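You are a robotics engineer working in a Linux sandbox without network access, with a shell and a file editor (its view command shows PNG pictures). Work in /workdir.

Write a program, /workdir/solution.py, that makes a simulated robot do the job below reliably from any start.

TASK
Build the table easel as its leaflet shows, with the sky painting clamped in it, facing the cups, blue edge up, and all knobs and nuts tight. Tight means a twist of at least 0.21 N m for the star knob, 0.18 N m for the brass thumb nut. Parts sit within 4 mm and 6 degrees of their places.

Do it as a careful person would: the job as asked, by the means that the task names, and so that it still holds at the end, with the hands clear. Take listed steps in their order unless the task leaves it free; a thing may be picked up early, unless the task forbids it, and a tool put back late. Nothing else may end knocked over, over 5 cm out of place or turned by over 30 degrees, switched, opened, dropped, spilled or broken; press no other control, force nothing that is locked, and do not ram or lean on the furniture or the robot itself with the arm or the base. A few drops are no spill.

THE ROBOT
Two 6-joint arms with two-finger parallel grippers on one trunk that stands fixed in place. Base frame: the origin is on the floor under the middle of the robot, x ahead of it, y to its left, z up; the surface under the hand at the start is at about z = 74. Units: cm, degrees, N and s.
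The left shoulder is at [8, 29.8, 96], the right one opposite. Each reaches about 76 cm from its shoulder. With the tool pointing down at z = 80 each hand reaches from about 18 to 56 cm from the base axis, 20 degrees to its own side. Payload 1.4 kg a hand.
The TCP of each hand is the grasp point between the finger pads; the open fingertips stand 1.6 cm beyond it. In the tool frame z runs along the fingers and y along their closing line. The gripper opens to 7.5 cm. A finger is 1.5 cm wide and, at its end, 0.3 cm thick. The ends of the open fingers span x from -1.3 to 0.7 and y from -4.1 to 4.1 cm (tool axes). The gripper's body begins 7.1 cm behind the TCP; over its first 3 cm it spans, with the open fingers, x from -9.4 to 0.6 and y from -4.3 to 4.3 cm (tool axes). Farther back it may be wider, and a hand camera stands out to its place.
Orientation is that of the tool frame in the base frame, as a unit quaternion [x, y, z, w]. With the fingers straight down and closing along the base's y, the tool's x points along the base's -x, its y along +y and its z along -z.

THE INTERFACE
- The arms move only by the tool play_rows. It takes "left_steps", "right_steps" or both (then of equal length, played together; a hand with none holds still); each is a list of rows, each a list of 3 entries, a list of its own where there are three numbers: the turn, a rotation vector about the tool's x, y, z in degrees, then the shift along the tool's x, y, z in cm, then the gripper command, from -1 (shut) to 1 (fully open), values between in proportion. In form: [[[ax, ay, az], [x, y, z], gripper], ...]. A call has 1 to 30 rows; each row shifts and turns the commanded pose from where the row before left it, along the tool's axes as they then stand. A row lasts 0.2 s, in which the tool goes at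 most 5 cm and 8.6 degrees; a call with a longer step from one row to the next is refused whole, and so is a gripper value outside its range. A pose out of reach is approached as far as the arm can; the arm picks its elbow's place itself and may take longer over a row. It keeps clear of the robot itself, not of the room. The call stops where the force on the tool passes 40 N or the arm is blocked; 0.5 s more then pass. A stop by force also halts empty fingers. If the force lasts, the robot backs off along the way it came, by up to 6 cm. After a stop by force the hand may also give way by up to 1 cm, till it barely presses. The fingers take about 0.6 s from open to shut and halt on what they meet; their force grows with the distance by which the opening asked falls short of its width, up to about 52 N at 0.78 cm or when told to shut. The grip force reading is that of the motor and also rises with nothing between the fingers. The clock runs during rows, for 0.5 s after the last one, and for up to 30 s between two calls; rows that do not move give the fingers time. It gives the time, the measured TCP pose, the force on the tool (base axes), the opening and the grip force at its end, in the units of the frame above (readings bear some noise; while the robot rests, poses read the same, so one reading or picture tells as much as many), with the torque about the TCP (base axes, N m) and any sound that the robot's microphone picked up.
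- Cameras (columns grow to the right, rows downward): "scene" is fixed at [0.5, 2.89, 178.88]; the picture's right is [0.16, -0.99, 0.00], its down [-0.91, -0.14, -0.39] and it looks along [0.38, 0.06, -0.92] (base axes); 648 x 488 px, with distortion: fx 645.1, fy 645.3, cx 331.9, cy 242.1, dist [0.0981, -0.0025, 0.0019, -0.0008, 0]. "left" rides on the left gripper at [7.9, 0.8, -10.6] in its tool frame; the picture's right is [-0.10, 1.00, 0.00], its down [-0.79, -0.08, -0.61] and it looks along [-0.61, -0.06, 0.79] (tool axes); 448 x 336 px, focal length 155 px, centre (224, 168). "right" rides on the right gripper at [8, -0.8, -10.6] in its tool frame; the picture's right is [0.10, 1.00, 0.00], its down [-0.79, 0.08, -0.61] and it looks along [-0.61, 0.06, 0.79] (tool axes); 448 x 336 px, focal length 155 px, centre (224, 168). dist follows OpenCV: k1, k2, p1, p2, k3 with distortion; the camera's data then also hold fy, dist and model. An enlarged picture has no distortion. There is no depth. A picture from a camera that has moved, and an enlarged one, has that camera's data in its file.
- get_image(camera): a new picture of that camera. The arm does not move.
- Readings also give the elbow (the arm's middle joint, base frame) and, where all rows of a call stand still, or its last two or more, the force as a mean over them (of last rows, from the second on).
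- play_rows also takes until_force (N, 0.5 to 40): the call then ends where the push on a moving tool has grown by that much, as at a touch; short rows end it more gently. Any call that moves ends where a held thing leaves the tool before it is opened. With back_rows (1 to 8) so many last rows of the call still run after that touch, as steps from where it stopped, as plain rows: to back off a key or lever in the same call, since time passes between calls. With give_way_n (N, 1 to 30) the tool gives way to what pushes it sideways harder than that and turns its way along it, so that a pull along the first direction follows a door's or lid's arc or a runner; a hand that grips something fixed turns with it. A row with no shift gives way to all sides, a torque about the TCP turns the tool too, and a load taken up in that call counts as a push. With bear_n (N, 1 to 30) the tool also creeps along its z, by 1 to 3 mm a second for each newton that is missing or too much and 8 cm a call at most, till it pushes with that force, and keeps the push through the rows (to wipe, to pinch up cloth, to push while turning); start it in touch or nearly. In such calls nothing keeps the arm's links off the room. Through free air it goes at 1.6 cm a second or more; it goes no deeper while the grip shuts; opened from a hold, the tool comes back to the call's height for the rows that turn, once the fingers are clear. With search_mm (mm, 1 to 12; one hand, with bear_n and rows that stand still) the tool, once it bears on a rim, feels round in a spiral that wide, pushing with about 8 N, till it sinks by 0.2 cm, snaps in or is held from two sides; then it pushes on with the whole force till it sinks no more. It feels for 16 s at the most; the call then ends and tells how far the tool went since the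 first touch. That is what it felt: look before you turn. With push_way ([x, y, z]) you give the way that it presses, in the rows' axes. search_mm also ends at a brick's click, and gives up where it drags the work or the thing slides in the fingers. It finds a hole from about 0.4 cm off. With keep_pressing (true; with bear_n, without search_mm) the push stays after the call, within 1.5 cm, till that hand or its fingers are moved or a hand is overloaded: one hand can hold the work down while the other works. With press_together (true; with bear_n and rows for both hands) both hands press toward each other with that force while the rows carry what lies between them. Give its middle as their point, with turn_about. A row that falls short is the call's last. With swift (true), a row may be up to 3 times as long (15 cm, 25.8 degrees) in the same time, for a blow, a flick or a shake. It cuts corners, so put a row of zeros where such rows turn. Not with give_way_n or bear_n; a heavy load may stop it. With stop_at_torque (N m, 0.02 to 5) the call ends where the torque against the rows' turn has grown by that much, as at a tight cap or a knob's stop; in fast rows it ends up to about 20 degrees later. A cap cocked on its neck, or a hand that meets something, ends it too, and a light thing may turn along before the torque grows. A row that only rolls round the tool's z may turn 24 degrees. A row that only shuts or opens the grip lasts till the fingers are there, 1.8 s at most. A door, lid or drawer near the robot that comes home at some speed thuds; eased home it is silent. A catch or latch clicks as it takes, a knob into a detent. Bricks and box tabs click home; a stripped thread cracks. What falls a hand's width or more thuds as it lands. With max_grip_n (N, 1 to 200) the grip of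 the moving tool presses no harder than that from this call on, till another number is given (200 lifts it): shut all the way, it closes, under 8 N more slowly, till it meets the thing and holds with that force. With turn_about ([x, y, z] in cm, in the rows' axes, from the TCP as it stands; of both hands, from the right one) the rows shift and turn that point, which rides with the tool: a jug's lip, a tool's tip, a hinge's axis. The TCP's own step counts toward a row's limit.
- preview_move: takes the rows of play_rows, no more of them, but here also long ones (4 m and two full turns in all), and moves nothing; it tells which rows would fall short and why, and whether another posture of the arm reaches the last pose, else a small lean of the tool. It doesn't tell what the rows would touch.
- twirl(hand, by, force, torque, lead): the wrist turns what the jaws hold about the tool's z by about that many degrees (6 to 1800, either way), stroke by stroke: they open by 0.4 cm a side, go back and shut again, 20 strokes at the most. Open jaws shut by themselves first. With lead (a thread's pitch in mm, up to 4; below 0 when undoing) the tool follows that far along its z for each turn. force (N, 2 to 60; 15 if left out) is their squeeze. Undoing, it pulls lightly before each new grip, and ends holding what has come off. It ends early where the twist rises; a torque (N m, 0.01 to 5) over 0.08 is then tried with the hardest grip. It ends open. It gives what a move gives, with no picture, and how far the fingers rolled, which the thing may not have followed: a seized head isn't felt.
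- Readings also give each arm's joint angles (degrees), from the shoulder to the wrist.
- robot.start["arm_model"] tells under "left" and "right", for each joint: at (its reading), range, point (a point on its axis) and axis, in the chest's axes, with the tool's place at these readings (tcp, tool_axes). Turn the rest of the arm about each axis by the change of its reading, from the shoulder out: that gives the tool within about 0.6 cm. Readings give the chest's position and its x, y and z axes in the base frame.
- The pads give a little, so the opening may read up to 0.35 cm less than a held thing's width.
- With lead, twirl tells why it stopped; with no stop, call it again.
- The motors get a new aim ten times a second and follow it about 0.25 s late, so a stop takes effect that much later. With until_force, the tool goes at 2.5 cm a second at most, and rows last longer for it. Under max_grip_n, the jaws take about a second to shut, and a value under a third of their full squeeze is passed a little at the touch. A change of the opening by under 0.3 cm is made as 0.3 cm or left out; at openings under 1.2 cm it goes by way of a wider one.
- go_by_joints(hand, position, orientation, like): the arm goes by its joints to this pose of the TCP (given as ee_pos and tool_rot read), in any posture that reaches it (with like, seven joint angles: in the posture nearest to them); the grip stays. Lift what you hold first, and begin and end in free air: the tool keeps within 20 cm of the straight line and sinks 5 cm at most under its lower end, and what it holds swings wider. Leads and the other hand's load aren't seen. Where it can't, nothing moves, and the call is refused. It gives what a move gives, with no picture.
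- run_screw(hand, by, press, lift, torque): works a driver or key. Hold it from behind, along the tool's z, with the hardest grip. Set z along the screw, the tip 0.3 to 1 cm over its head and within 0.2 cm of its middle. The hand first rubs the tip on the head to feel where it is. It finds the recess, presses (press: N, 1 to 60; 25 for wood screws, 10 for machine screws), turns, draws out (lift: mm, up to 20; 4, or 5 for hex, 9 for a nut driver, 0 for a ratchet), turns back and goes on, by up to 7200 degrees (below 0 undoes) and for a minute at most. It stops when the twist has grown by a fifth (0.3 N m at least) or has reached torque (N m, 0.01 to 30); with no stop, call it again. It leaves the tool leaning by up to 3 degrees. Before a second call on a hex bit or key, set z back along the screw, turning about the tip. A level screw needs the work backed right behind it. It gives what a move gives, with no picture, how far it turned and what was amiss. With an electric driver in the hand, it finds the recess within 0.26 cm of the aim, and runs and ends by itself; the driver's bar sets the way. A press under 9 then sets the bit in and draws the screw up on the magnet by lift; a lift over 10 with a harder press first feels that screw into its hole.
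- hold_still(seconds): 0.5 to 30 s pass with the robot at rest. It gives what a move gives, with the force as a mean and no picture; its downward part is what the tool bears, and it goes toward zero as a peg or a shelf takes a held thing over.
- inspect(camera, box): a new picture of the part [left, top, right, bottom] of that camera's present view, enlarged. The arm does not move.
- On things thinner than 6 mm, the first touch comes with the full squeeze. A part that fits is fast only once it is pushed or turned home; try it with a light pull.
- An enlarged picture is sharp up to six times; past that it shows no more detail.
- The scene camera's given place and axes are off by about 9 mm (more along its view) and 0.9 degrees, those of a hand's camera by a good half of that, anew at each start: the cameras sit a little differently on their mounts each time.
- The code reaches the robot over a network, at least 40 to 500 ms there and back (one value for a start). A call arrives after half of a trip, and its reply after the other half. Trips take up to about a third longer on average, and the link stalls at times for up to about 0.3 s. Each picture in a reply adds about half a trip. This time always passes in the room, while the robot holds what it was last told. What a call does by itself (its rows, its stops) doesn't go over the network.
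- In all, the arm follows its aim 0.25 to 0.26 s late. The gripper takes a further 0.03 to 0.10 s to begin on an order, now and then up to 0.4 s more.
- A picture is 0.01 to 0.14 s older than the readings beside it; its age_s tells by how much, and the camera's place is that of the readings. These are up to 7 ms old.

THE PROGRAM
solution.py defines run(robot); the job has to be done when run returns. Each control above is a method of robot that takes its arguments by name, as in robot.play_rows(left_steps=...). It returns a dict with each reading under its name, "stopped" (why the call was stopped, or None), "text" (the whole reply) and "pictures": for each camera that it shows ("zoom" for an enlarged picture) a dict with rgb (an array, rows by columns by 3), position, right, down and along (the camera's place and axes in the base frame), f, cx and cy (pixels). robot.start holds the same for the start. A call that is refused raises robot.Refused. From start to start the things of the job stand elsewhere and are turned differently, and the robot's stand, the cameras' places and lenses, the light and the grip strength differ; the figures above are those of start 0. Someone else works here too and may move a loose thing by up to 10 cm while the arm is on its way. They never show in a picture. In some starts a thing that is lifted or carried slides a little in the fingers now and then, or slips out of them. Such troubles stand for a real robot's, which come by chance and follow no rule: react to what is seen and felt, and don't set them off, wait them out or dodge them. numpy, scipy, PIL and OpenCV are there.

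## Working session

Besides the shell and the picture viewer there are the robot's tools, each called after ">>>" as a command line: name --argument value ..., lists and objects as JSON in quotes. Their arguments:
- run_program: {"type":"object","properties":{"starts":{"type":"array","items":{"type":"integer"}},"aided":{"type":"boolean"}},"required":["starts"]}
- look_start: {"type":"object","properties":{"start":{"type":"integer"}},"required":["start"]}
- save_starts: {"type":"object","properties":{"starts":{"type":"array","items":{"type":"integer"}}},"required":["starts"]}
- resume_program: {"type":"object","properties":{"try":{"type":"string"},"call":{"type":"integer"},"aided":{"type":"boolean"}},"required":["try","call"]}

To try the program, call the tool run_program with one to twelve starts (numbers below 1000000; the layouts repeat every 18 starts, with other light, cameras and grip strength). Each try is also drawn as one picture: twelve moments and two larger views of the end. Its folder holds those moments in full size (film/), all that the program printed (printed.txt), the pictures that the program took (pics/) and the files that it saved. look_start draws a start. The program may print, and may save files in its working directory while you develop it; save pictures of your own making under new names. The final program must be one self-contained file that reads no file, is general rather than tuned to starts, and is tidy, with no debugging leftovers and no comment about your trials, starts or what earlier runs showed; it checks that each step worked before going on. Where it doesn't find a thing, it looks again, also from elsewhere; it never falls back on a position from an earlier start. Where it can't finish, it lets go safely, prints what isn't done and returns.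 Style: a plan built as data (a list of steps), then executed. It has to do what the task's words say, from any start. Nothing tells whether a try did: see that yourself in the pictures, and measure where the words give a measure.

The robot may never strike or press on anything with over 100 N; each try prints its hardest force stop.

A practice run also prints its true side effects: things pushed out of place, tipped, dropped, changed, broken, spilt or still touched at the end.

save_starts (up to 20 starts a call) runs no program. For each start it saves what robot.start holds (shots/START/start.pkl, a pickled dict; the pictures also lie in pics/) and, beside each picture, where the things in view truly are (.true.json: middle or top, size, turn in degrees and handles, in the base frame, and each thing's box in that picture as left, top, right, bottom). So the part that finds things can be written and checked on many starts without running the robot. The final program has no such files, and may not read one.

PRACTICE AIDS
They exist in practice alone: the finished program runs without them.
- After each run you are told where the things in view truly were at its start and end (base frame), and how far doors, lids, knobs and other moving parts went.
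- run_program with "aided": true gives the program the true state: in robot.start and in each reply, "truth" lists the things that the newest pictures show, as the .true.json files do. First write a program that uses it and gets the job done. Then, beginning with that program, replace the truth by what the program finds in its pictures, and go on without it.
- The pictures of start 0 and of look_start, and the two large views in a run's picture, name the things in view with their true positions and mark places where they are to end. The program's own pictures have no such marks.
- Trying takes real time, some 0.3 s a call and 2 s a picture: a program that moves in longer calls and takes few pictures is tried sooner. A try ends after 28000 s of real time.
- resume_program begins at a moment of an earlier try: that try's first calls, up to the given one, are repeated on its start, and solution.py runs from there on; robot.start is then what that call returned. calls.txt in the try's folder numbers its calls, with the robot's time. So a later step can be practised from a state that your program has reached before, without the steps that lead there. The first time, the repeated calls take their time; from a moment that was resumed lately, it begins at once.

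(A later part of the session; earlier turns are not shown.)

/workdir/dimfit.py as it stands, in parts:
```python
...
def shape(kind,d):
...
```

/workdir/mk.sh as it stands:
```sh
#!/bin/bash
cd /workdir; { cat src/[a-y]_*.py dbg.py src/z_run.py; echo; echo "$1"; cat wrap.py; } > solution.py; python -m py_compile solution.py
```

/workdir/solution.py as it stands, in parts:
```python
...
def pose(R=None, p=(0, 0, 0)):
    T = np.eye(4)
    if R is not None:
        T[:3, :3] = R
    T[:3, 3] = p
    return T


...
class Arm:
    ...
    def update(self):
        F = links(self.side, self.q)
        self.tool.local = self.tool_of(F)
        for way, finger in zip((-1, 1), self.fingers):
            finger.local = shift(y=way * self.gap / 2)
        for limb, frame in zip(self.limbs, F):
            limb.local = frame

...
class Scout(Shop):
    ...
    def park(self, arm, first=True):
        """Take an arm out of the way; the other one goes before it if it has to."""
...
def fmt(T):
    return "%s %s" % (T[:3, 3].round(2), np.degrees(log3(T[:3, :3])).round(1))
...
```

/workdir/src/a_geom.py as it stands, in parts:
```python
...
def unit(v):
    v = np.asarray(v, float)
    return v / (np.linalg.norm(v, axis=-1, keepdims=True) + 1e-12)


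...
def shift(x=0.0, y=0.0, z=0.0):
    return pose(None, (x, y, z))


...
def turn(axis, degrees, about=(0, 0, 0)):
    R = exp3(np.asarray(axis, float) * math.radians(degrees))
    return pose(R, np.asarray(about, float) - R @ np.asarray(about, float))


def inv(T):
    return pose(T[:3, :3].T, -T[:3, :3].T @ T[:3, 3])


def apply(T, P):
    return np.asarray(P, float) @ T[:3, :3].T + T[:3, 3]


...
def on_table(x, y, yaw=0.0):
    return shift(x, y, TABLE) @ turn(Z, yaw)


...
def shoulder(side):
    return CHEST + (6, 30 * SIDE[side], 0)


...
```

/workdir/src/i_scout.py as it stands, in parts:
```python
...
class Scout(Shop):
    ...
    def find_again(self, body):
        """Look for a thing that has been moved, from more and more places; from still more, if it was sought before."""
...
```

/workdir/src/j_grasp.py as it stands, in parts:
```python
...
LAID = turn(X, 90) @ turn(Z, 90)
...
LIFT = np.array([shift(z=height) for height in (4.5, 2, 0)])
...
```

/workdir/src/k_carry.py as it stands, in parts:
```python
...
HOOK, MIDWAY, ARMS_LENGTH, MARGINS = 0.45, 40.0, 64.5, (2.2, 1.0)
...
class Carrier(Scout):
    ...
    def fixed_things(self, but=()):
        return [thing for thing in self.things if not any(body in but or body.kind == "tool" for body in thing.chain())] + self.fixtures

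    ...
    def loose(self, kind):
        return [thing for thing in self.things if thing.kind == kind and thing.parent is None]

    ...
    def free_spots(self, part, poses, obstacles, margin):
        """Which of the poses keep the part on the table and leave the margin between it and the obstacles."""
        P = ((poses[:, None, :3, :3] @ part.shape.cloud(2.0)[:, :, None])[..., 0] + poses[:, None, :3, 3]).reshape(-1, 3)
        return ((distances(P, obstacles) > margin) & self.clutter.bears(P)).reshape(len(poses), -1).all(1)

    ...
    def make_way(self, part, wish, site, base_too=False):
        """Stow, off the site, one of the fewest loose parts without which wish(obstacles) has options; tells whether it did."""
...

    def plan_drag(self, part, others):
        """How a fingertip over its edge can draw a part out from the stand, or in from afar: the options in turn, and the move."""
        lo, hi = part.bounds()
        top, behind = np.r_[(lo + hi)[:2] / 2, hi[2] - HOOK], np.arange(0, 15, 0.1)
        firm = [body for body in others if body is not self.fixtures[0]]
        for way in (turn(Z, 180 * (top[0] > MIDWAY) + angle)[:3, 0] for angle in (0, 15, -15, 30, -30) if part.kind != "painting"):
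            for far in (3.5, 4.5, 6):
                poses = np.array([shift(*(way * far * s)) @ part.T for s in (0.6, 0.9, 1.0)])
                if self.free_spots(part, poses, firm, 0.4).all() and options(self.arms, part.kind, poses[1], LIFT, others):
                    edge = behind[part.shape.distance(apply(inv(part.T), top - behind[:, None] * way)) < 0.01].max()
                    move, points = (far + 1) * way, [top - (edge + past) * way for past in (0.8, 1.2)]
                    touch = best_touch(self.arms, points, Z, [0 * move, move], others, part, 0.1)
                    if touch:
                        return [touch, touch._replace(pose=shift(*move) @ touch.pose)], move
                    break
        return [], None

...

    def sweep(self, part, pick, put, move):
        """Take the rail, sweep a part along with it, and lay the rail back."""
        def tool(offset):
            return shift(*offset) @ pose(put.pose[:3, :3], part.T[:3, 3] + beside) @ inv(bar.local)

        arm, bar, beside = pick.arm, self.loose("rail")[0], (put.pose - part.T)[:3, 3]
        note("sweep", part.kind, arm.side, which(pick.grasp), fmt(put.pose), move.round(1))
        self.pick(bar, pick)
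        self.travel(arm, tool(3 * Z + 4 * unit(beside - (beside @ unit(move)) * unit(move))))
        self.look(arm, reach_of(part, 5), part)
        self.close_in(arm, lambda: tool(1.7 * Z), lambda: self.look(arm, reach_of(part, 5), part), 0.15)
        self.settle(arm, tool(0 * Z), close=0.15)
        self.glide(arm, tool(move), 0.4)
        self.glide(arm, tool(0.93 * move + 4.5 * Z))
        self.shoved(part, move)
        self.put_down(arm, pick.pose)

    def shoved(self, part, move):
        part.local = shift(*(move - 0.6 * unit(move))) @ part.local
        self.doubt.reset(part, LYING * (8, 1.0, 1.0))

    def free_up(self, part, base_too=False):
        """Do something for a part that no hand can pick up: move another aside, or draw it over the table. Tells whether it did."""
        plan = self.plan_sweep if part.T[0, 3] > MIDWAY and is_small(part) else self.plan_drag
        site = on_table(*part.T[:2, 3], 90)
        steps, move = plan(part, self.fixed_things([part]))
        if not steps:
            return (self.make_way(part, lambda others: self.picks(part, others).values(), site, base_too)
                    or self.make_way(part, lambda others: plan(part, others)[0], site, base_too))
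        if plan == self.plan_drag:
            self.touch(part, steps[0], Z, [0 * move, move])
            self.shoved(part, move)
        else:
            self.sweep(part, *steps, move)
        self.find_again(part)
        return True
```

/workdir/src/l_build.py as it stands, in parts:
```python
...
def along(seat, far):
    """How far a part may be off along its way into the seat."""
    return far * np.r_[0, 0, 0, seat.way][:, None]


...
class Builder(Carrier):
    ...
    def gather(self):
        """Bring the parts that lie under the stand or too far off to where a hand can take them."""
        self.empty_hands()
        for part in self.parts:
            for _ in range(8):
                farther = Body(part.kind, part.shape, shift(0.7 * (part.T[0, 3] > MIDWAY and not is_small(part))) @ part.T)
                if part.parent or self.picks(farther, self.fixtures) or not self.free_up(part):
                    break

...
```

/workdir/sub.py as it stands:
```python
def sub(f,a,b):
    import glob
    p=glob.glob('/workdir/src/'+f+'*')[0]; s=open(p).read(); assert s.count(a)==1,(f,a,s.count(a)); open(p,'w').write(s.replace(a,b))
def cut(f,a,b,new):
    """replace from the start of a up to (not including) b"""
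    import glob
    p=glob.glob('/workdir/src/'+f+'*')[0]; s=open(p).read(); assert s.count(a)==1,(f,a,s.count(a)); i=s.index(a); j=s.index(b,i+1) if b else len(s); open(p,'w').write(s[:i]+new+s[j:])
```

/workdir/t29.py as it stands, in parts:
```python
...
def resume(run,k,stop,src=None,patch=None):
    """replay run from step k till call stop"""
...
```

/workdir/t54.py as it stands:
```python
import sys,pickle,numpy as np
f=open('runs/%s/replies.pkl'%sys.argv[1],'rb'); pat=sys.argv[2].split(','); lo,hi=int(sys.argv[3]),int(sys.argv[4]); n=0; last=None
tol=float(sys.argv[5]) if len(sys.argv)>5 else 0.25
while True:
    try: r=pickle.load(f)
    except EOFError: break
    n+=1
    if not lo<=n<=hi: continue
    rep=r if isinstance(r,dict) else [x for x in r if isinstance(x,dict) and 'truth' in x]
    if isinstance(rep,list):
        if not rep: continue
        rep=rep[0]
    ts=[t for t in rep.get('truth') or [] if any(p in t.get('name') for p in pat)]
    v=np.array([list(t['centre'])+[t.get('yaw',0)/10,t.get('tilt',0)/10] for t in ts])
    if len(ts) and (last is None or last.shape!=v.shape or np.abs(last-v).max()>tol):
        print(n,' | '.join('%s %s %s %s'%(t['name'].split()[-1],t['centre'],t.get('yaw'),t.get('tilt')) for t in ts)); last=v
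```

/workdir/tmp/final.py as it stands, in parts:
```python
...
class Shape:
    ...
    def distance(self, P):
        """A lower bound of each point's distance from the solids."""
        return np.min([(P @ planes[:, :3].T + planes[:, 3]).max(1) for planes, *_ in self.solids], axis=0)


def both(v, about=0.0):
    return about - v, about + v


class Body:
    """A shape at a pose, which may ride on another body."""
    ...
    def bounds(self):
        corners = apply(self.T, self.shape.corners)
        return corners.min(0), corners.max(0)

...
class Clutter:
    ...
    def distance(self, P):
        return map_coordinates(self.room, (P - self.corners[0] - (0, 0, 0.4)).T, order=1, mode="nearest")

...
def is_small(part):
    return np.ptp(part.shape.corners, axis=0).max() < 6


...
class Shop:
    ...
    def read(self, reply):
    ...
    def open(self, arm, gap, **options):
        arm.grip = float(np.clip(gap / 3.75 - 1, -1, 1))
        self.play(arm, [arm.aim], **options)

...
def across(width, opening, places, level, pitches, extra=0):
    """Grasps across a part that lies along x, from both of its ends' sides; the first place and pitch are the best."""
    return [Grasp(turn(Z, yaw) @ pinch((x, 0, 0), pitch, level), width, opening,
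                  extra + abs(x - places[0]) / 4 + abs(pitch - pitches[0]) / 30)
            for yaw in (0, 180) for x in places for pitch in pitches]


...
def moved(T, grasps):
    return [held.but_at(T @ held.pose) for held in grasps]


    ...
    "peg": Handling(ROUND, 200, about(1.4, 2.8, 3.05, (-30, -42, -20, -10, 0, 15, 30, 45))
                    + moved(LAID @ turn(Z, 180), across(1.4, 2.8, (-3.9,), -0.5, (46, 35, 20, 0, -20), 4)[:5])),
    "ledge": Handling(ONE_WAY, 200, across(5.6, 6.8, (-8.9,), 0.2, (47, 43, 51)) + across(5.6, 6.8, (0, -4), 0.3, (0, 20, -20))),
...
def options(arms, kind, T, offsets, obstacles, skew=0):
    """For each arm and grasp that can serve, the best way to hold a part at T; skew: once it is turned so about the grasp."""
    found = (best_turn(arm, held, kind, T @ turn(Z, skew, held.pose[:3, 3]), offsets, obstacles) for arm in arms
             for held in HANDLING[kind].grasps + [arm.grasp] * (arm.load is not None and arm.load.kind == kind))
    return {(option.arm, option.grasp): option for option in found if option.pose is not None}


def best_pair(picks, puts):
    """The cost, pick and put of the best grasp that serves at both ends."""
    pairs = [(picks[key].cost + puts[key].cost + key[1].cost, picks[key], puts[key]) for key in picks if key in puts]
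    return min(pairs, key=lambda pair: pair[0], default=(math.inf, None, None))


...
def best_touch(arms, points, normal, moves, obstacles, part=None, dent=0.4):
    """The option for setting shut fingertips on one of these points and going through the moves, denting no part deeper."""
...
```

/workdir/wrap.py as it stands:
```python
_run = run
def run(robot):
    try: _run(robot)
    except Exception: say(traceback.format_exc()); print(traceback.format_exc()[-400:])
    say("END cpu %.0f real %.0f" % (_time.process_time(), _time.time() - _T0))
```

```bash
cd /workdir && cp -r src bak/src_2245 && cat sub.py && cat > ed16.py <<'E'
from sub import *
cut('k_', "    def plan_drag(self, part, others):", "    def sweep(self, part, pick, put, move):", '''    def picks_after(self, part, move, obstacles):
        """The ways to take hold of a part once it has been pushed along."""
        return self.picks(Body(part.kind, part.shape, shift(*move) @ part.T), obstacles)

    def plan_drag(self, part, others):
        """How a fingertip can draw a part out from the stand, or in from afar: the options in turn, and the move.

        It hooks over the far edge, or else presses on the top."""
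        lo, hi = part.bounds()
        top, line = np.r_[(lo + hi)[:2] / 2, hi[2] - HOOK], np.arange(-15, 15, 0.1)
        firm = [body for body in others if body is not self.fixtures[0]]
        for hooked, angle in itertools.product((True, False) * (part.kind != "painting"), (0, 15, -15, 30, -30)):
            way = turn(Z, 180 * (top[0] > MIDWAY) + angle)[:3, 0]
            for far in (3.5, 4.5, 6, 8):
                poses = np.array([shift(*(way * far * s)) @ part.T for s in (0.6, 0.9, 1.0)])
                if self.free_spots(part, poses, firm, 0.4).all() and self.picks_after(part, 0.9 * far * way, others):
                    within = line[part.shape.distance(apply(inv(part.T), top + line[:, None] * way)) < 0.01]
                    places = within.min(initial=0) - np.array((0.8, 1.2)) if hooked else within.max(initial=0) - np.array((1.3, 0.9, 0.55))
                    move = (far + hooked) * way
                    touch = best_touch(self.arms, top + places[:, None] * way, Z, [0 * move, move], others, part, 0.1 if hooked else HOOK + 0.3)
                    if touch:
                        return [touch, touch._replace(pose=shift(*move) @ touch.pose)], move
                    break
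        return [], None

    def plan_sweep(self, part, others):
        """How the side of the held rail can sweep a small part toward a shoulder: the options in turn, and the move."""
        def remoteness(move):
            return min(np.linalg.norm((middle + move - shoulder(arm.side))[:2]) for arm in self.arms)

        def offsets(move):
            return np.array([LIFT[0], np.eye(4), shift(*(3.5 * unit(move))), shift(*(move + 0.4 * unit(move)))])

        middle = np.mean(part.bounds(), 0)
        radius = np.linalg.norm((apply(part.T, part.shape.corners) - middle)[:, :2], axis=1).max()
        moves = [turn(Z, angle)[:3, 0] * far for angle in range(80, 286, 5) for far in (5, 7, 9, 11)]
        moves = [move for move in moves if remoteness(move) < max(ARMS_LENGTH, remoteness(0) + 0.5)
                 and self.free_spots(part, offsets(move)[2:] @ part.T, others, 1.5).all()]
        for bar in self.loose("rail"):
            picks, rest = self.picks(bar, others + [part]), [body for body in others if body is not bar]
            ranked = sorted(((not self.picks_after(part, 0.9 * move, others), move) for move in moves if picks),
                            key=lambda item: (item[0], max(ARMS_LENGTH, remoteness(item[1])) + np.linalg.norm(item[1]) / 20))
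            # The map of the clutter errs on the safe side; to get a part away from it, the rail may start within its fringe.
            cramped = not self.free_spots(part, part.T[None], self.fixtures[1:], 3.4)[0]
            for start, gain in [(rest, 0.5)] + cramped * [([body for body in rest if body.kind != "clutter"], -0.5)]:
                for (stuck, move), end in itertools.product(ranked, both(6.7 - radius)):
                    T = on_table(*middle[:2], math.degrees(math.atan2(move[1], move[0])) + 90) @ shift(end, radius + 1.6, 0.3)
                    if (not (stuck and remoteness(move) > remoteness(0) - gain) and self.free_spots(bar, T[None], start, 0.4).all()
                            and self.free_spots(bar, offsets(move)[2:] @ T, rest, 0.4).all()):
                        _, pick, put = best_pair(picks, options(self.arms, "rail", T, offsets(move), rest))
                        if pick:
                            return [pick, put], offsets(move)[-1, :3, 3]
        return [], None

''')
s=open('src/k_carry.py').read()
i=s.index("    def free_up(self, part, base_too=False):")
s=s[:i]+'''    def free_up(self, part, base_too=False):
        """Do something for a part that no hand can pick up: move another aside, or draw it over the table. Tells whether it did."""
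        def clear_for(wish):
            return self.make_way(part, wish, on_table(*part.T[:2, 3], 90), base_too)

        def clear_for_hand():
            return clear_for(lambda others: self.picks(part, others).values())

        swept = part.T[0, 3] > MIDWAY and is_small(part)
        plan = self.plan_sweep if swept else self.plan_drag
        if swept and clear_for_hand():
            return True
        steps, move = plan(part, self.fixed_things([part]))
        if not steps:
            return not swept and clear_for_hand() or clear_for(lambda others: plan(part, others)[0])
        if swept:
            self.sweep(part, *steps, move)
        else:
            self.touch(part, steps[0], Z, [0 * move, move])
            self.shoved(part, move)
        self.find_again(part)
        return True
'''
open('src/k_carry.py','w').write(s)
sub('j_', '''                    + moved(LAID @ turn(Z, 180), across(1.4, 2.8, (-3.9,), -0.5, (46, 35, 20, 0, -20), 4)[:5])),''',
'''                    + moved(LAID @ shift(x=3.9), across(1.4, 2.8, (0,), -0.5, (46, 35, 20, 0, -20), 4)[2:])
                    + moved(LAID @ shift(x=3.9), across(1.4, 2.8, (0,), -0.5, (46, 35), 6)[:2])
                    + moved(LAID @ shift(x=2.43) @ turn(Z, 90), across(4.85, 6.2, (0,), -0.5, (35, 46, 15), 9))),''')
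sub('l_', '''                farther = Body(part.kind, part.shape, shift(0.7 * (part.T[0, 3] > MIDWAY and not is_small(part))) @ part.T)
                if part.parent or self.picks(farther, self.fixtures) or not self.free_up(part):''',
'''                spare = 0.7 * X * (part.T[0, 3] > MIDWAY and not is_small(part))
                if part.parent or self.picks_after(part, spare, self.fixtures) or not self.free_up(part):''')
E
python ed16.py && ./mk.sh && grep -n "STANCES\|^REST" src/*.py | head; sed -n 1,200p fake.py
```

```text
def sub(f,a,b):
    import glob
    p=glob.glob('/workdir/src/'+f+'*')[0]; s=open(p).read(); assert s.count(a)==1,(f,a,s.count(a)); open(p,'w').write(s.replace(a,b))
def cut(f,a,b,new):
    """replace from the start of a up to (not including) b"""
    import glob
    p=glob.glob('/workdir/src/'+f+'*')[0]; s=open(p).read(); assert s.count(a)==1,(f,a,s.count(a)); i=s.index(a); j=s.index(b,i+1) if b else len(s); open(p,'w').write(s[:i]+new+s[j:])
src/g_find.py:25:REST = {kind: np.eye(4) for kind in FACES} | {"upright": shift(0, -11.8, 0.9) @ turn(X, -90)}
src/g_find.py:27:STANCES = {kind: [(face, REST[kind])] for kind, face in FACES.items()}
src/g_find.py:28:STANCES["painting"].insert(0, (FACES["painting"], shift(z=HOLDER_FLOOR)))
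src/g_find.py:29:STANCES["peg"].append((Face(STEEL, 1.2, 1.2, 4.6, []), shift(0, -2.7, 0.7) @ turn(X, -90)))
src/g_find.py:133:    stances, faced = STANCES[body.kind][:1 if near is None else None], near is not None and body.kind == "painting"
src/k_carry.py:9:LAYINGS["peg"] += [turn(Z, yaw) @ STANCES["peg"][1][1] for yaw in range(0, 360, 45)]
"""python fake.py layouts... : runs solution.py on a kinematic robot whose world is the program's own model"""
import sys,os,pickle,json,time,re,numpy as np
def run(s,code):
    d='/workdir/tmp/fake%d'%s+('_'+os.environ['FUZZ'] if 'FUZZ' in os.environ else ''); os.makedirs(d,exist_ok=True); os.chdir(d)
    G={'__name__':'sol'}; exec(compile(code,'solution.py','exec'),G); G['truths']=lambda *a:[]
    R=G['Rotation']
    class Fake:
        Refused=type('Refused',(Exception,),{})
        def __init__(f):
            f.start=pickle.load(open('/workdir/shots/%d/start.pkl'%s,'rb'))
            f.r={k:v for k,v in f.start.items() if k not in('pictures','truth')}; f.T={h:G['read_pose'](f.start,h) for h in('left','right')}; f.n=0; f.pics=0
        def play_rows(f,**k):
            G['_C'][0]+=1; f.r['stopped']=None; f.r['text']=''; m=3 if k.get('swift') else 1; f.r['time']+=.8; W=G['W']
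            for h in f.T:
                rows=k.get(h+'_steps',[]); assert len(rows)<=30
                if 'stop_at_torque' in k and rows and min(W.out_of(G['SEATS'][n],p) for n,p in W.seated.items() if p.parent.kind=='tool')<0.03:
                    f.r['stopped']='torque'; rows=rows[:2]
                for a,b,g in rows:
                    assert np.linalg.norm(a)<8.61*m and np.linalg.norm(b)<5*m,(a,b)
                    f.T[h]=f.T[h]@G['twist'](np.r_[np.radians(a),b]); f.r[h+'_finger_gap']=max(3.75*(1+g),W.__dict__.get('width',0) if g==-1 or 'max_grip_n' in k else 0); f.r['time']+=.2
                    q=G['inverse'](h,f.T[h])
                    if G['slack'](q)<-1: G['say']('LIMIT',h,q.round())
                if rows:
                    own=W.arms[h=='right'].room([q],f.r[h+'_finger_gap'],[],floor=0)
                    if own<0.3: G['say']('OWN',h,round(own,2),f.T[h][:3,3].round(1))
                f.r[h+'_ee_pos']=f.T[h][:3,3].round(4).tolist(); f.r[h+'_tool_rot']=R.from_matrix(f.T[h][:3,:3]).as_quat().tolist()
            return dict(f.r)
    F=Fake(); B=G['Builder']; clasp=B.clasp; opn=B.open
    FROM=[0]
    def begin(robot):
        G['W']=B(robot)
        if 'STATE' in os.environ:
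            import builtins; builtins._G=G; run_,k=os.environ['STATE'].split(':'); FROM[0]=int(k)
            class U(pickle.Unpickler):
                def persistent_load(self,p): return robot if p=='robot' else G['SHAPES'][p]
            w=G['W']=U(open('/workdir/runs/%s/state_%s.pkl'%(run_,k),'rb')).load()[1]
            if 'upgrade' in G: G['upgrade'](w)
            for a in w.arms:
                a.aim=F.T[a.side]=a.reading; F.r[a.side+'_finger_gap']=a.gap; F.r[a.side+'_ee_pos']=a.reading[:3,3].tolist(); F.r[a.side+'_tool_rot']=R.from_matrix(a.reading[:3,:3]).as_quat().tolist()
        return G['W']
    def checkpoint(w,k,step): G['say']('STEP',k,step[0],step[1] if len(step)>1 and isinstance(step[1],str) else '','cpu %.0f'%(time.process_time()-c)); return FROM[0]<=k<=int(os.environ.get('UPTO',99))
    G['begin']=begin; G['checkpoint']=checkpoint
    def fclasp(self,arm,part,held,*a,**k): self.width=held.width; return clasp(self,arm,part,held,*a,**k)
    def fopen(self,arm,gap,**k): self.width=self.width if k else 0; return opn(self,arm,gap,**k)
    def shoot(*a,**k): F.pics+=1
    def survey(w):
        parts,clutter=pickle.load(open('/workdir/tmp/world%d.pkl'%s,'rb'))
        for b,(kind,T) in zip(w.parts,parts): b.local=T; w.things.append(b); w.doubt.reset(b,G['LYING'])
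        w.clutter=G['Clutter'].__new__(G['Clutter']); w.clutter.__dict__.update(clutter); w.fixtures[1:]=[G['Body']('clutter',w.clutter,np.eye(4)),w.holder]
        if 'FUZZ' in os.environ:
            rng=np.random.default_rng(1000*s+int(os.environ['FUZZ']))
            for arm in w.arms: arm.errors[:]=0.8*rng.normal(size=len(arm.errors)); arm.update()
            for b in w.parts: b.local=G['shift'](*rng.normal(0,.1,2))@b.local@G['turn'](G['Z'] if b.kind!='upright' else G['Y'],rng.normal(0,.4))
            for b in (w.parts[1],w.parts[rng.integers(16)])[rng.integers(2):]:
                for _ in range(100):
                    T=G['shift'](*(G['turn'](G['Z'],rng.uniform(0,360))[:3,0]*rng.uniform(2,10)))@b.local
                    if w.free_spots(b,T[None],w.fixed_things([b]),0.6)[0] and T[0,3]<max(60,b.local[0,3]): G['say']('moved',b.kind,G['fmt'](b.local),G['fmt'](T)); b.local=T; break
        for arm in w.arms: w.park(arm)
    rel=B.release
    def frel(self,arm,parent,T,doubt):
        part=arm.load; rel(self,arm,parent,T,doubt)
        if part.kind=='upright' and parent: part.local[2,3]=G['FOOT']
    B.release=frel
    B.find_again=lambda *a:None; B.bottomed=lambda *a:True; B.clasp=fclasp; B.open=fopen; B.shoot=shoot; B.survey=survey
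    B.supports=lambda self,views,bodies,across=False:{b:(1.0,100) for b in bodies}
    B.seek=lambda *a,**k:None; B.study=lambda self,views,targets=None,**k:{t:(1.0,100) for t in self.things}
    if os.path.exists('/workdir/hook.py'): exec(open('/workdir/hook.py').read(),G)
    t=time.time(); c=time.process_time(); G['run'](F); G['_LOG'].close()
    L=open('log.txt').read().split('\n'); print('==',s,'%.0fs'%(time.time()-t),'sim %.0f pics %d calls %d'%(F.r['time'],F.pics,G['_C'][0]))
    keep=os.environ.get('K','TROUBLE|Error|File|LIMIT')
    print('\n'.join(l[:170] for l in L if re.search(keep,l) and '  play' not in l and 'turned' not in l),flush=True)
    return G
if __name__=='__main__':
    code=open(os.environ.get('SRC','/workdir/solution.py')).read()
    for s in sys.argv[1:]: G=run(int(s),code)
```

```bash
cd /workdir && python - <<'E'
from sub import *
sub('j_', '''                    + moved(LAID @ shift(x=3.9), across(1.4, 2.8, (0,), -0.5, (46, 35, 20, 0, -20), 4)[2:])
                    + moved(LAID @ shift(x=3.9), across(1.4, 2.8, (0,), -0.5, (46, 35), 6)[:2])
''','''                    + moved(LAID @ shift(x=3.9), across(1.4, 2.8, (0,), -0.5, (46, 35, 20, 0, -20), 4))
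''')
s=open('fake.py').read()
s=s.replace("    B.release=frel\n","""    B.release=frel
    if 'MOVE' in os.environ:
        mr=np.random.default_rng(1000*s+int(os.environ['MOVE'])); met=set(); eye=B.eye_up
        def feye(w,arm,part):
            if part not in met and part.kind!='painting':
                met.add(part)
                if mr.random()<float(os.environ.get('P',.3)):
                    for _ in range(100):
                        T=G['shift'](*(G['turn'](G['Z'],mr.uniform(0,360))[:3,0]*mr.uniform(2.5,6)))@part.local
                        if part.kind=='peg': T=G['on_table'](*T[:2,3],mr.uniform(0,360))@G['STANCES']['peg'][1][1]
                        if part.parent is None and w.free_spots(part,T[None],w.fixed_things([part]),0.6)[0]:
                            G['say']('moved',part.kind,G['fmt'](part.local),G['fmt'](T)); part.local=T; raise G['Lost'](part)
            return eye(w,arm,part)
        B.eye_up=feye
        B.find_again=lambda w,b:[w.park(a) for a in w.arms] and None
""").replace("B.find_again=lambda *a:None; B.bottomed","B.bottomed").replace("    rel=B.release\n","    rel=B.release; B.find_again=lambda *a:None\n").replace("('_'+os.environ['FUZZ'] if 'FUZZ' in os.environ else '')","('_'+os.environ['FUZZ'] if 'FUZZ' in os.environ else '')+('_m'+os.environ['MOVE'] if 'MOVE' in os.environ else '')")
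open('fake.py','w').write(s)
E
./mk.sh; cat allfake.sh; ls hook.py; cat > t70.py <<'E'
from t29 import *
import time
G=resume('047_start223',1,60,src='/workdir/solution.py'); w=G['W']
globals().update({k:v for k,v in G.items() if not k.startswith('__')})
print(open('/workdir/tmp/replay/log.txt').read()[-900:])
b=w.loose('beam')[0]; print(fmt(b.T), fmt(w.base.T))
T0=b.local.copy()
for x in (15.1,14.6,14.1,13.6,13.1,15.6,16.1,16.6):
    b.local=shift(x-T0[0,3])@T0; t=time.time()
    st,mv=w.plan_drag(b,w.fixed_things([b])); print(x,len(w.picks(b,w.fixed_things())),mv,st and (st[0].arm.side,fmt(st[0].pose),st[0].pose[:3,2].round(2),st[0].pose[:3,0].round(2),st[0].cost),round(time.time()-t,1))
E
timeout 500 python t70.py 2>&1 | tail -20
```

```text
export OMP_NUM_THREADS=1; cd /workdir; L="${@:-0 1 2 3 4 5 6 7 8 9 10 11 12 13 14 15 16 17}"; echo $L | tr ' ' '\n' | xargs -P 2 -I{} sh -c 'python fake.py {} > tmp/f{}.txt 2>&1'; for s in $L; do cat tmp/f$s.txt | uniq -f2 | head -${N:-12}; done
diverged at 48 inspect play_rows
0, -0.03] gap 7.5 
 137 #28   study 5 base 0.98/810 beam 0.22/181 ledge 0.92/331 clamp 0.94/488 upright 0.98/255 upright 0.83/336 rail 0.99/81 painting 0.96/882 cup 0.77/140 cup 0.81/118 knob 0.78/151 nut 0.85/68 nut 0.88/112 peg 0.73/85 knob 0.80/116 peg 0.74/50
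 137 #28 again beam 0.0 [17.42 21.05 74.  ] [ 0.   0.  89.1] [17.42 21.04 74.  ] [ 0.   0.  89.1]
 145 #28   play l 25  [32.74 30.33 95.37] F [-1.0, -0.4, -0.1] M [0.08, 0.01, 0.04] gap 7.5 
 145 #28   study 6 base 0.92/203 beam 0.16/172 clamp 0.91/57 upright 0.73/59 upright 0.95/201 painting 0.62/29 nut 0.92/36 nut 0.67/12 peg 0.88/16
 145 #28 again beam 0.8 [14.95 22.83 74.  ] [ 0.   0.  87.8] [17.42 21.04 74.  ] [ 0.   0.  89.1]
 145 #28 touch beam right [17.53 22.53 78.37] [  95.1 -123.9  -75.5] [[0.0, 0.0, 0.0], [3.5, 0.0, 0.0]]
 158 #28   play l 25  [  8.02  58.81 106.71] F [0.2, -2.3, -1.8] M [0.04, 0.01, -0.04] gap 7.5 

[14.95 22.83 74.  ] [ 0.   0.  87.8] [30.41 21.24 74.  ] [  0.   0. -87.]
15.1 0 [3.5 0.  0. ] ('right', '[17.68 22.53 78.37] [  95.1 -123.9  -75.5]', array([-0.56,  0.56, -0.62]), array([-0.39, -0.83, -0.39]), np.float64(4.337094501378959)) 4.8
14.6 0 [4.5 0.  0. ] ('right', '[17.48 22.36 77.92] [  53.3 -128.7  -74.3]', array([-0.61,  0.61, -0.5 ]), array([-0.71, -0.71, -0.  ]), np.float64(5.167100727114077)) 3.5
14.1 0 None [] 4.8
13.6 0 None [] 4.6
13.1 0 None [] 0.1
15.6 0 [3.5 0.  0. ] ('left', '[17.89 22.56 78.6 ] [  -0.  -173.3  -15.8]', array([-0.1 ,  0.18, -0.98]), array([-0.99, -0.01,  0.1 ]), np.float64(1.0174129369899003)) 5.1
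16.1 0 [3.5 0.  0. ] ('left', '[18.39 22.56 78.6 ] [  -0.  -173.3  -15.8]', array([-0.1 ,  0.18, -0.98]), array([-0.99, -0.01,  0.1 ]), np.float64(1.0066577599544004)) 5.4
16.6 0 [3.5 0.  0. ] ('left', '[18.   22.83 78.59] [  -0. -168.   -0.]', array([-0.21,  0.  , -0.98]), array([-0.98, -0.  ,  0.21]), np.float64(0.923181860614628)) 4.3ls: cannot access 'hook.py': No such file or directory
```

```bash
cd /workdir && python - <<'E'
from sub import *
sub('k_','np.array((1.3, 0.9, 0.55))','np.array((1.3, 0.9, 0.55, 0.3))')
E
./mk.sh 'RESUME=("047_start223",1); UPTO=1'; cp solution.py tmp/r1.py; ./mk.sh; cp solution.py tmp/fz.py; cp tmp/r1.py solution.py; (export OMP_NUM_THREADS=1; for s in 6 2 3 7 13 15 1 8 9 16 17 0 11 4 5 10 12 14; do SRC=/workdir/tmp/fz.py MOVE=1 K='TROUBLE|Error|File|LIMIT|moved|sweep|touch [^lc]|Stopped' nice python fake.py $s; done > tmp/mv1.txt 2>&1 &)
```

```text
(no output)
```

>>> resume_program --try "047_start223" --call 28 --aided true

```text
start 223: the program ran to its end; ended at 1218 s after 533 calls; force stops 0; side effects: none; picture: runs/048_start223/film.png
truly, at the start (base frame, cm): easel base middle [30.4, 21.2, 77.5], turned -87.0 degrees; foot beam middle [17.4, 21.0, 75.8], turned -91.0 degrees; easel upright middle [32.1, 37.8, 74.9], turned -86.0 degrees; ledge peg middle [47.6, 7.1, 76.4], turned 139.0 degrees; dipper cup middle [20.0, -16.2, 75.7], turned -152.0 degrees; easel upright middle [30.3, 42.9, 74.9], turned -89.0 degrees; ledge peg middle [50.9, 11.1, 76.4], turned 45.0 degrees; dipper cup middle [32.9, -20.3, 75.7], turned -25.0 degrees; canvas ledge middle [27.9, 51.8, 76.0], turned 18.0 degrees; sky painting middle [43.8, -5.5, 81.3], turned -91.0 degrees; top clamp middle [33.9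, -2.5, 75.1], turned -86.0 degrees; head rail middle [17.8, -3.4, 74.6], turned -98.0 degrees; star knob middle [24.1, -0.8, 74.7], turned 79.0 degrees; brass thumb nut middle [50.6, 37.7, 74.7], turned 54.0 degrees; star knob middle [25.4, -9.0, 74.7], turned -179.0 degrees; peg block middle [46.5, 28.5, 74.9], turned -90.0 degrees
truly, at the end (base frame, cm): easel base middle [30.4, 21.2, 77.5], turned -87.0 degrees; foot beam middle [16.8, 22.6, 75.8], turned -92.0 degrees; easel upright middle [32.1, 37.8, 74.9], turned -86.0 degrees; ledge peg middle [47.6, 7.1, 76.4], turned 139.0 degrees; dipper cup middle [20.0, -16.2, 75.7], turned -152.0 degrees; easel upright middle [30.3, 42.9, 74.9], turned -89.0 degrees; ledge peg middle [50.9, 11.1, 76.4], turned 45.0 degrees; dipper cup middle [32.9, -20.3, 75.7], turned -25.0 degrees; canvas ledge middle [27.9, 51.8, 76.0], turned 18.0 degrees; sky painting middle [43.8, -5.5, 81.3], turned -91.0 degrees; top clamp middle [33.9, -2.5, 75.1], turned -86.0 degrees; head rail middle [17.8, -3.4, 74.6], turned -98.0 degrees; star knob middle [24.1, -0.8, 74.7], turned 79.0 degrees; brass thumb nut middle [50.6, 37.7, 74.7], turned 54.0 degrees; star knob middle [25.4, -9.0, 74.7], turned -179.0 degrees; brass thumb nut middle [50.8, -6.6, 74.7], turned 33.0 degrees
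Stopped, because no hand can bring the beam to its seat. Not done: mount foot beam; mount left knob; tighten left knob; mount right knob; tighten right knob; mount right upright; mount left upright; mount right peg; mount left peg; mount ledge; mount painting; mount top clamp; mount head rail; mount left nut; tighten left nut; mount right nut; tighten right nut; mount left cup; mount right cup.
```

```bash
cd /workdir; grep -v study runs/048_start223/log.txt | grep -E "STEP|TROUBLE|shift|touch|again|relay|choose|sweep" | head -40 | cut -c1-170; python t54.py 048_start223 "foot beam" 0 540 | head -30; cat tmp/mv1.txt
```

```text
   0 #28 STEP 1 mount foot beam cpu 0 real 52
   0 #28 choose beam 14.2 left 9
  93 #34 TROUBLE mount the beam is not where it was 
 107 #44 again beam 0.38 [15.31 22.92 74.  ] [ 0.   0.  90.4] [17.42 21.05 74.  ] [ 0.   0.  89.1]
 115 #46 again beam 0.82 [14.95 22.84 74.  ] [ 0.   0.  87.8] [17.42 21.05 74.  ] [ 0.   0.  89.1]
 115 #46 touch beam left [17.85 22.93 78.34] [  76.4 -132.4  -48.2] [[0.0, 0.0, 0.0], [3.5, 0.0, 0.0]]
 153 #65 again beam 0.76 [14.89 22.81 74.  ] [ 0.   0.  88.1] [17.91 22.82 74.  ] [ 0.   0.  88.1]
 160 #67 again beam 0.76 [14.89 22.81 74.  ] [ 0.   0.  88.1] [17.91 22.82 74.  ] [ 0.   0.  88.1]
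 165 #69 again beam 0.76 [14.89 22.81 74.  ] [ 0.   0.  88.1] [17.91 22.82 74.  ] [ 0.   0.  88.1]
 178 #73 again beam 0.76 [14.89 22.81 74.  ] [ 0.   0.  88.1] [17.91 22.82 74.  ] [ 0.   0.  88.1]
 182 #75 again beam 0.76 [14.89 22.81 74.  ] [ 0.   0.  88.1] [17.91 22.82 74.  ] [ 0.   0.  88.1]
 186 #77 again beam 0.76 [14.89 22.81 74.  ] [ 0.   0.  88.1] [17.91 22.82 74.  ] [ 0.   0.  88.1]
 190 #79 again beam 0.76 [14.89 22.81 74.  ] [ 0.   0.  88.1] [17.91 22.82 74.  ] [ 0.   0.  88.1]
 195 #81 again beam 0.76 [14.89 22.82 74.  ] [ 0.   0.  88.2] [17.91 22.82 74.  ] [ 0.   0.  88.1]
 202 #88 again beam 0.76 [14.89 22.82 74.  ] [ 0.   0.  88.2] [17.91 22.82 74.  ] [ 0.   0.  88.1]
 202 #88 touch beam left [17.4  22.72 78.33] [  86.3 -112.5  -19.7] [[0.0, 0.0, 0.0], [3.5, 0.0, 0.0]]
 279 #122 again beam 0.71 [14.96 22.78 74.  ] [ 0.   0.  88.1] [17.85 22.83 74.  ] [ 0.   0.  88.1]
 284 #124 again beam 0.71 [14.96 22.78 74.  ] [ 0.   0.  88.1] [17.85 22.83 74.  ] [ 0.   0.  88.1]
 288 #126 again beam 0.71 [14.96 22.78 74.  ] [ 0.   0.  88.1] [17.85 22.83 74.  ] [ 0.   0.  88.1]
 292 #128 again beam 0.71 [14.96 22.78 74.  ] [ 0.   0.  88.1] [17.85 22.83 74.  ] [ 0.   0.  88.1]
 297 #130 again beam 0.74 [14.95 22.78 74.  ] [ 0.   0.  88.1] [17.85 22.83 74.  ] [ 0.   0.  88.1]
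 304 #137 again beam 0.74 [14.95 22.78 74.  ] [ 0.   0.  88.1] [17.85 22.83 74.  ] [ 0.   0.  88.1]
 304 #137 touch beam left [17.65 23.22 78.45] [  94.9 -123.6  -36.6] [[0.0, 0.0, 0.0], [3.5, 0.0, 0.0]]
 374 #169 again beam 0.72 [15.01 22.76 74.  ] [ 0.   0.  88.1] [17.9  22.71 74.  ] [ 0.   0.  88.1]
 379 #171 again beam 0.72 [15.01 22.76 74.  ] [ 0.   0.  88.1] [17.9  22.71 74.  ] [ 0.   0.  88.1]
 384 #173 again beam 0.74 [15.01 22.77 74.  ] [ 0.   0.  88.1] [17.9  22.71 74.  ] [ 0.   0.  88.1]
 391 #180 again beam 0.75 [15.01 22.77 74.  ] [ 0.   0.  88.1] [17.9  22.71 74.  ] [ 0.   0.  88.1]
 391 #180 touch beam left [17.7  23.21 78.45] [  94.9 -123.6  -36.6] [[0.0, 0.0, 0.0], [3.5, 0.0, 0.0]]
 462 #212 again beam 0.74 [15.09 22.75 74.  ] [ 0.   0.  88.2] [17.96 22.71 74.  ] [ 0.   0.  88.2]
 467 #214 again beam 0.74 [15.09 22.75 74.  ] [ 0.   0.  88.2] [17.96 22.71 74.  ] [ 0.   0.  88.2]
 471 #216 again beam 0.75 [15.08 22.76 74.  ] [ 0.   0.  88.2] [17.96 22.71 74.  ] [ 0.   0.  88.2]
 479 #223 again beam 0.75 [15.08 22.76 74.  ] [ 0.   0.  88.2] [17.96 22.71 74.  ] [ 0.   0.  88.2]
 479 #223 touch beam left [17.62 22.48 78.6 ] [  -0.  -173.3  -15.8] [[0.0, 0.0, 0.0], [3.5, 0.0, 0.0]]
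 551 #257 again beam 0.79 [15.2  22.78 74.  ] [ 0.  0. 88.] [17.98 22.76 74.  ] [ 0.   0.  88.2]
 556 #259 again beam 0.79 [15.2  22.78 74.  ] [ 0.  0. 88.] [17.98 22.76 74.  ] [ 0.   0.  88.2]
 560 #261 again beam 0.85 [15.2  22.79 74.  ] [ 0.  0. 88.] [17.98 22.76 74.  ] [ 0.   0.  88.2]
 560 #261 touch beam left [17.74 22.51 78.6 ] [  -0.  -173.3  -15.8] [[0.0, 0.0, 0.0], [3.5, 0.0, 0.0]]
 638 #296 again beam 0.79 [15.25 22.77 74.  ] [ 0.  0. 88.] [18.1  22.79 74.  ] [ 0.  0. 88.]
 643 #298 again beam 0.79 [15.25 22.77 74.  ] [ 0.  0. 88.] [18.1  22.79 74.  ] [ 0.  0. 88.]
 648 #300 again beam 0.87 [15.25 22.78 74.  ] [ 0.  0. 88.] [18.1  22.79 74.  ] [ 0.  0. 88.]
1 beam [17.4, 21.0, 75.8] -91.0 0
3 beam [15.1, 22.7, 75.8] -92.0 0
245 beam [15.4, 22.7, 75.8] -92.0 0
285 beam [15.7, 22.7, 75.8] -92.0 0
381 beam [16.1, 22.6, 75.8] -92.0 0
451 beam [16.6, 22.6, 75.8] -92.0 0
The easel is built.
== 6 104s sim 1559 pics 365 calls 559
 465 #180 moved upright [23.56 33.49 74.9 ] [-69.   69.7 -69.7] [25.27 31.09 74.9 ] [-69.   69.7 -69.7]
 465 #180 TROUBLE mount the upright is not where it was 
 475 #183 moved upright [24.33 28.07 74.9 ] [-68.9  69.9 -69.9] [28.84 25.82 74.9 ] [-68.9  69.9 -69.9]
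 475 #183 TROUBLE mount the upright is not where it was 
 600 #216 moved peg [25.47 24.06 74.  ] [ 0.  0. -0.] [22.1  25.08 74.7 ] [-90.   -1.6   1.6]
 600 #216 TROUBLE mount the peg is not where it was 
 616 #220 moved peg [62.29 12.87 74.  ] [ 0.  0. -0.] [60.9  13.47 74.7 ] [  -5.1 -124.9  124.9]
 616 #220 TROUBLE mount the peg is not where it was 
1236 #435 moved nut [ 36.74 -17.29  74.  ] [ 0.  0. -0.] [ 35.13 -20.03  74.  ] [ 0.  0. -0.]
1236 #435 TROUBLE mount the nut is not where it was 
The easel is built.
== 2 48s sim 1467 pics 347 calls 525
  55 #19 moved knob [34.04 -0.53 74.  ] [ 0.  0. -0.] [34.9   3.99 74.  ] [ 0.  0. -0.]
  55 #19 TROUBLE mount the knob is not where it was 
 408 #161 moved upright [27.46 39.58 74.9 ] [-67.2  72.5 -72.5] [24.4  39.31 74.9 ] [-67.2  72.5 -72.5]
 408 #161 TROUBLE mount the upright is not where it was 
 482 #182 moved upright [28.98 44.41 74.9 ] [-69.5  68.9 -68.9] [23.99 45.26 74.9 ] [-69.5  68.9 -68.9]
 482 #182 TROUBLE mount the upright is not where it was 
 880 #304 moved nut [33.93  9.35 74.  ] [0. 0. 0.] [29.23  6.43 74.  ] [0. 0. 0.]
 880 #304 TROUBLE mount the nut is not where it was 
1107 #396 moved nut [55.74 17.43 74.  ] [0. 0. 0.] [56.67 20.32 74.  ] [0. 0. 0.]
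1107 #396 TROUBLE mount the nut is not where it was 
1393 #505 moved cup [ 25.97 -13.27  74.  ] [ 0.  0. -0.] [ 31.81 -13.01  74.  ] [ 0.  0. -0.]
1393 #505 TROUBLE mount the cup is not where it was 
The easel is built.
== 3 209s sim 1839 pics 405 calls 634
 206 #81 sweep knob right 15 [ 71.59 -11.99  74.3 ] [ 0.  0. 50.] [-4.1  3.5  0. ]
 308 #112 sweep knob left 14 [65.93  2.35 74.3 ] [  0.   0. -30.] [-3.7 -6.4  0. ]
 546 #199 sweep nut right 15 [66.67  3.66 74.3 ] [ 0.  0. 10.] [ 1.3 -7.3  0. ]
 612 #217 sweep nut right 15 [68.54 -1.6  74.3 ] [ 0.  0. -5.] [ -1.  -11.4   0. ]
 675 #235 sweep nut right 15 [ 69.05 -10.79  74.3 ] [  0.   0. -25.] [-2.3 -4.9  0. ]
 743 #255 moved base [43.82 14.64 74.  ] [  0.    0.  -89.9] [40.52 14.65 74.  ] [  0.    0.  -89.9]
 743 #255 TROUBLE face_easel the base is not where it was 
1212 #393 moved clamp [45.7  -8.79 74.  ] [ -0.   -0.  -92.9] [ 45.75 -12.82  74.  ] [ -0.   -0.  -92.9]
1212 #393 TROUBLE mount the clamp is not where it was 
1738 #603 moved cup [ 43.49 -26.25  74.  ] [0.  0.  0.1] [ 42.89 -23.12  74.  ] [0.  0.  0.1]
1738 #603 TROUBLE mount the cup is not where it was 
The easel is built.
== 7 143s sim 1836 pics 472 calls 659
 375 #149 touch rail left [17.05 -3.43 76.07] [-110.2 -110.2   63.9] [[0.0, 0.0, 0.0], [4.5, 0.0, 0.0]]
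 437 #170 moved peg [47.96  7.15 74.  ] [0. 0. 0.] [52.27  6.85 74.7 ] [-48.8 -94.3  94.3]
 437 #170 TROUBLE lay_ready the peg is not where it was 
 770 #268 TROUBLE mount there is no free way for the left arm 
 805 #281 TROUBLE mount there is no free way for the left arm 
 862 #299 TROUBLE mount there is no free way for the left arm 
 885 #310 TROUBLE mount there is no free way for the left arm 
 908 #321 TROUBLE mount there is no free way for the left arm 
 965 #339 TROUBLE mount there is no free way for the left arm 
 988 #350 TROUBLE mount there is no free way for the left arm 
1055 #372 TROUBLE mount the left hand can't draw back 
1055 #372 TROUBLE mount the left hand can't draw back 
The easel is built.
== 13 88s sim 1522 pics 358 calls 547
  20 #5 moved beam [25.84  5.74 74.  ] [ 0.   0.  92.3] [27.74  7.67 74.  ] [ 0.   0.  92.3]
  20 #5 TROUBLE mount the beam is not where it was 
 245 #92 moved knob [ 34.52 -30.24  74.  ] [0. 0. 0.] [ 36.59 -28.31  74.  ] [0. 0. 0.]
 245 #92 TROUBLE mount the knob is not where it was 
 976 #332 moved nut [58.   -3.15 74.  ] [0. 0. 0.] [61.18 -3.07 74.  ] [0. 0. 0.]
 976 #332 TROUBLE mount the nut is not where it was 
The easel is built.
== 15 96s sim 1478 pics 357 calls 542
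  62 #19 moved knob [ 36.47 -28.59  74.  ] [0. 0. 0.] [ 38.8  -33.26  74.  ] [0. 0. 0.]
  62 #19 TROUBLE mount the knob is not where it was 
1139 #411 moved nut [63.22 19.51 74.  ] [ 0.  0. -0.] [64.77 17.11 74.  ] [ 0.  0. -0.]
1139 #411 TROUBLE mount the nut is not where it was 
1365 #511 moved cup [ 44.49 -30.76  74.  ] [0. 0. 0.] [ 45.15 -33.43  74.  ] [0. 0. 0.]
1365 #511 TROUBLE mount the cup is not where it was 
The easel is built.
== 1 59s sim 1568 pics 371 calls 562
  66 #20 moved knob [ 54.68 -23.22  74.  ] [ 0.  0. -0.] [ 52.73 -25.29  74.  ] [ 0.  0. -0.]
  66 #20 TROUBLE mount the knob is not where it was 
 256 #92 moved knob [55.64 -7.53 74.  ] [ 0.  0. -0.] [56.89 -4.85 74.  ] [ 0.  0. -0.]
 256 #92 TROUBLE mount the knob is not where it was 
 514 #189 moved upright [32.44 28.5  74.9 ] [-67.5  71.9 -71.9] [29.21 28.69 74.9 ] [-67.5  71.9 -71.9]
 514 #189 TROUBLE mount the upright is not where it was 
 699 #238 moved peg [68.53 24.58 74.  ] [0. 0. 0.] [68.83 25.25 74.7 ] [-89.4  12.3 -12.3]
 699 #238 TROUBLE mount the peg is not where it was 
 996 #335 moved rail [ 31.75 -11.1   74.  ] [ 0.   0.  84.7] [30.44 -8.69 74.  ] [ 0.   0.  84.7]
 996 #335 TROUBLE mount the rail is not where it was 
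The easel is built.
== 8 97s sim 1491 pics 352 calls 531
 485 #185 moved upright [27.03 38.28 74.9 ] [-69.3  69.3 -69.3] [24.29 38.1  74.9 ] [-69.3  69.3 -69.3]
 485 #185 TROUBLE mount the upright is not where it was 
 820 #283 moved clamp [ 44.   -10.47  74.  ] [ -0.   -0.  -90.1] [ 44.19 -13.26  74.  ] [ -0.   -0.  -90.1]
 820 #283 TROUBLE mount the clamp is not where it was 
 886 #304 moved rail [26.82 -7.93 74.  ] [ 0.   0.  80.2] [ 24.52 -13.1   74.  ] [ 0.   0.  80.2]
 886 #304 TROUBLE mount the rail is not where it was 
1418 #511 moved cup [ 31.35 -22.81  74.  ] [0. 0. 0.] [ 27.44 -18.49  74.  ] [0. 0. 0.]
1418 #511 TROUBLE mount the cup is not where it was 
The easel is built.
== 9 96s sim 1491 pics 350 calls 531
 219 #85 moved knob [ 60.09 -19.58  74.  ] [ 0.  0. -0.] [ 62.56 -22.21  74.  ] [ 0.  0. -0.]
 219 #85 TROUBLE mount the knob is not where it was 
 485 #181 moved upright [27.36 33.66 74.9 ] [-69.3  69.3 -69.3] [23.55 37.06 74.9 ] [-69.3  69.3 -69.3]
 485 #181 TROUBLE mount the upright is not where it was 
 693 #236 moved ledge [38.14 49.06 74.  ] [ 0.   0.  10.7] [33.07 45.88 74.  ] [ 0.   0.  10.7]
 693 #236 TROUBLE mount the ledge is not where it was 
 899 #305 moved rail [27.64 -8.05 74.  ] [ 0.   0.  85.4] [24.   -7.82 74.  ] [ 0.   0.  85.4]
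 899 #305 TROUBLE mount the rail is not where it was 
```

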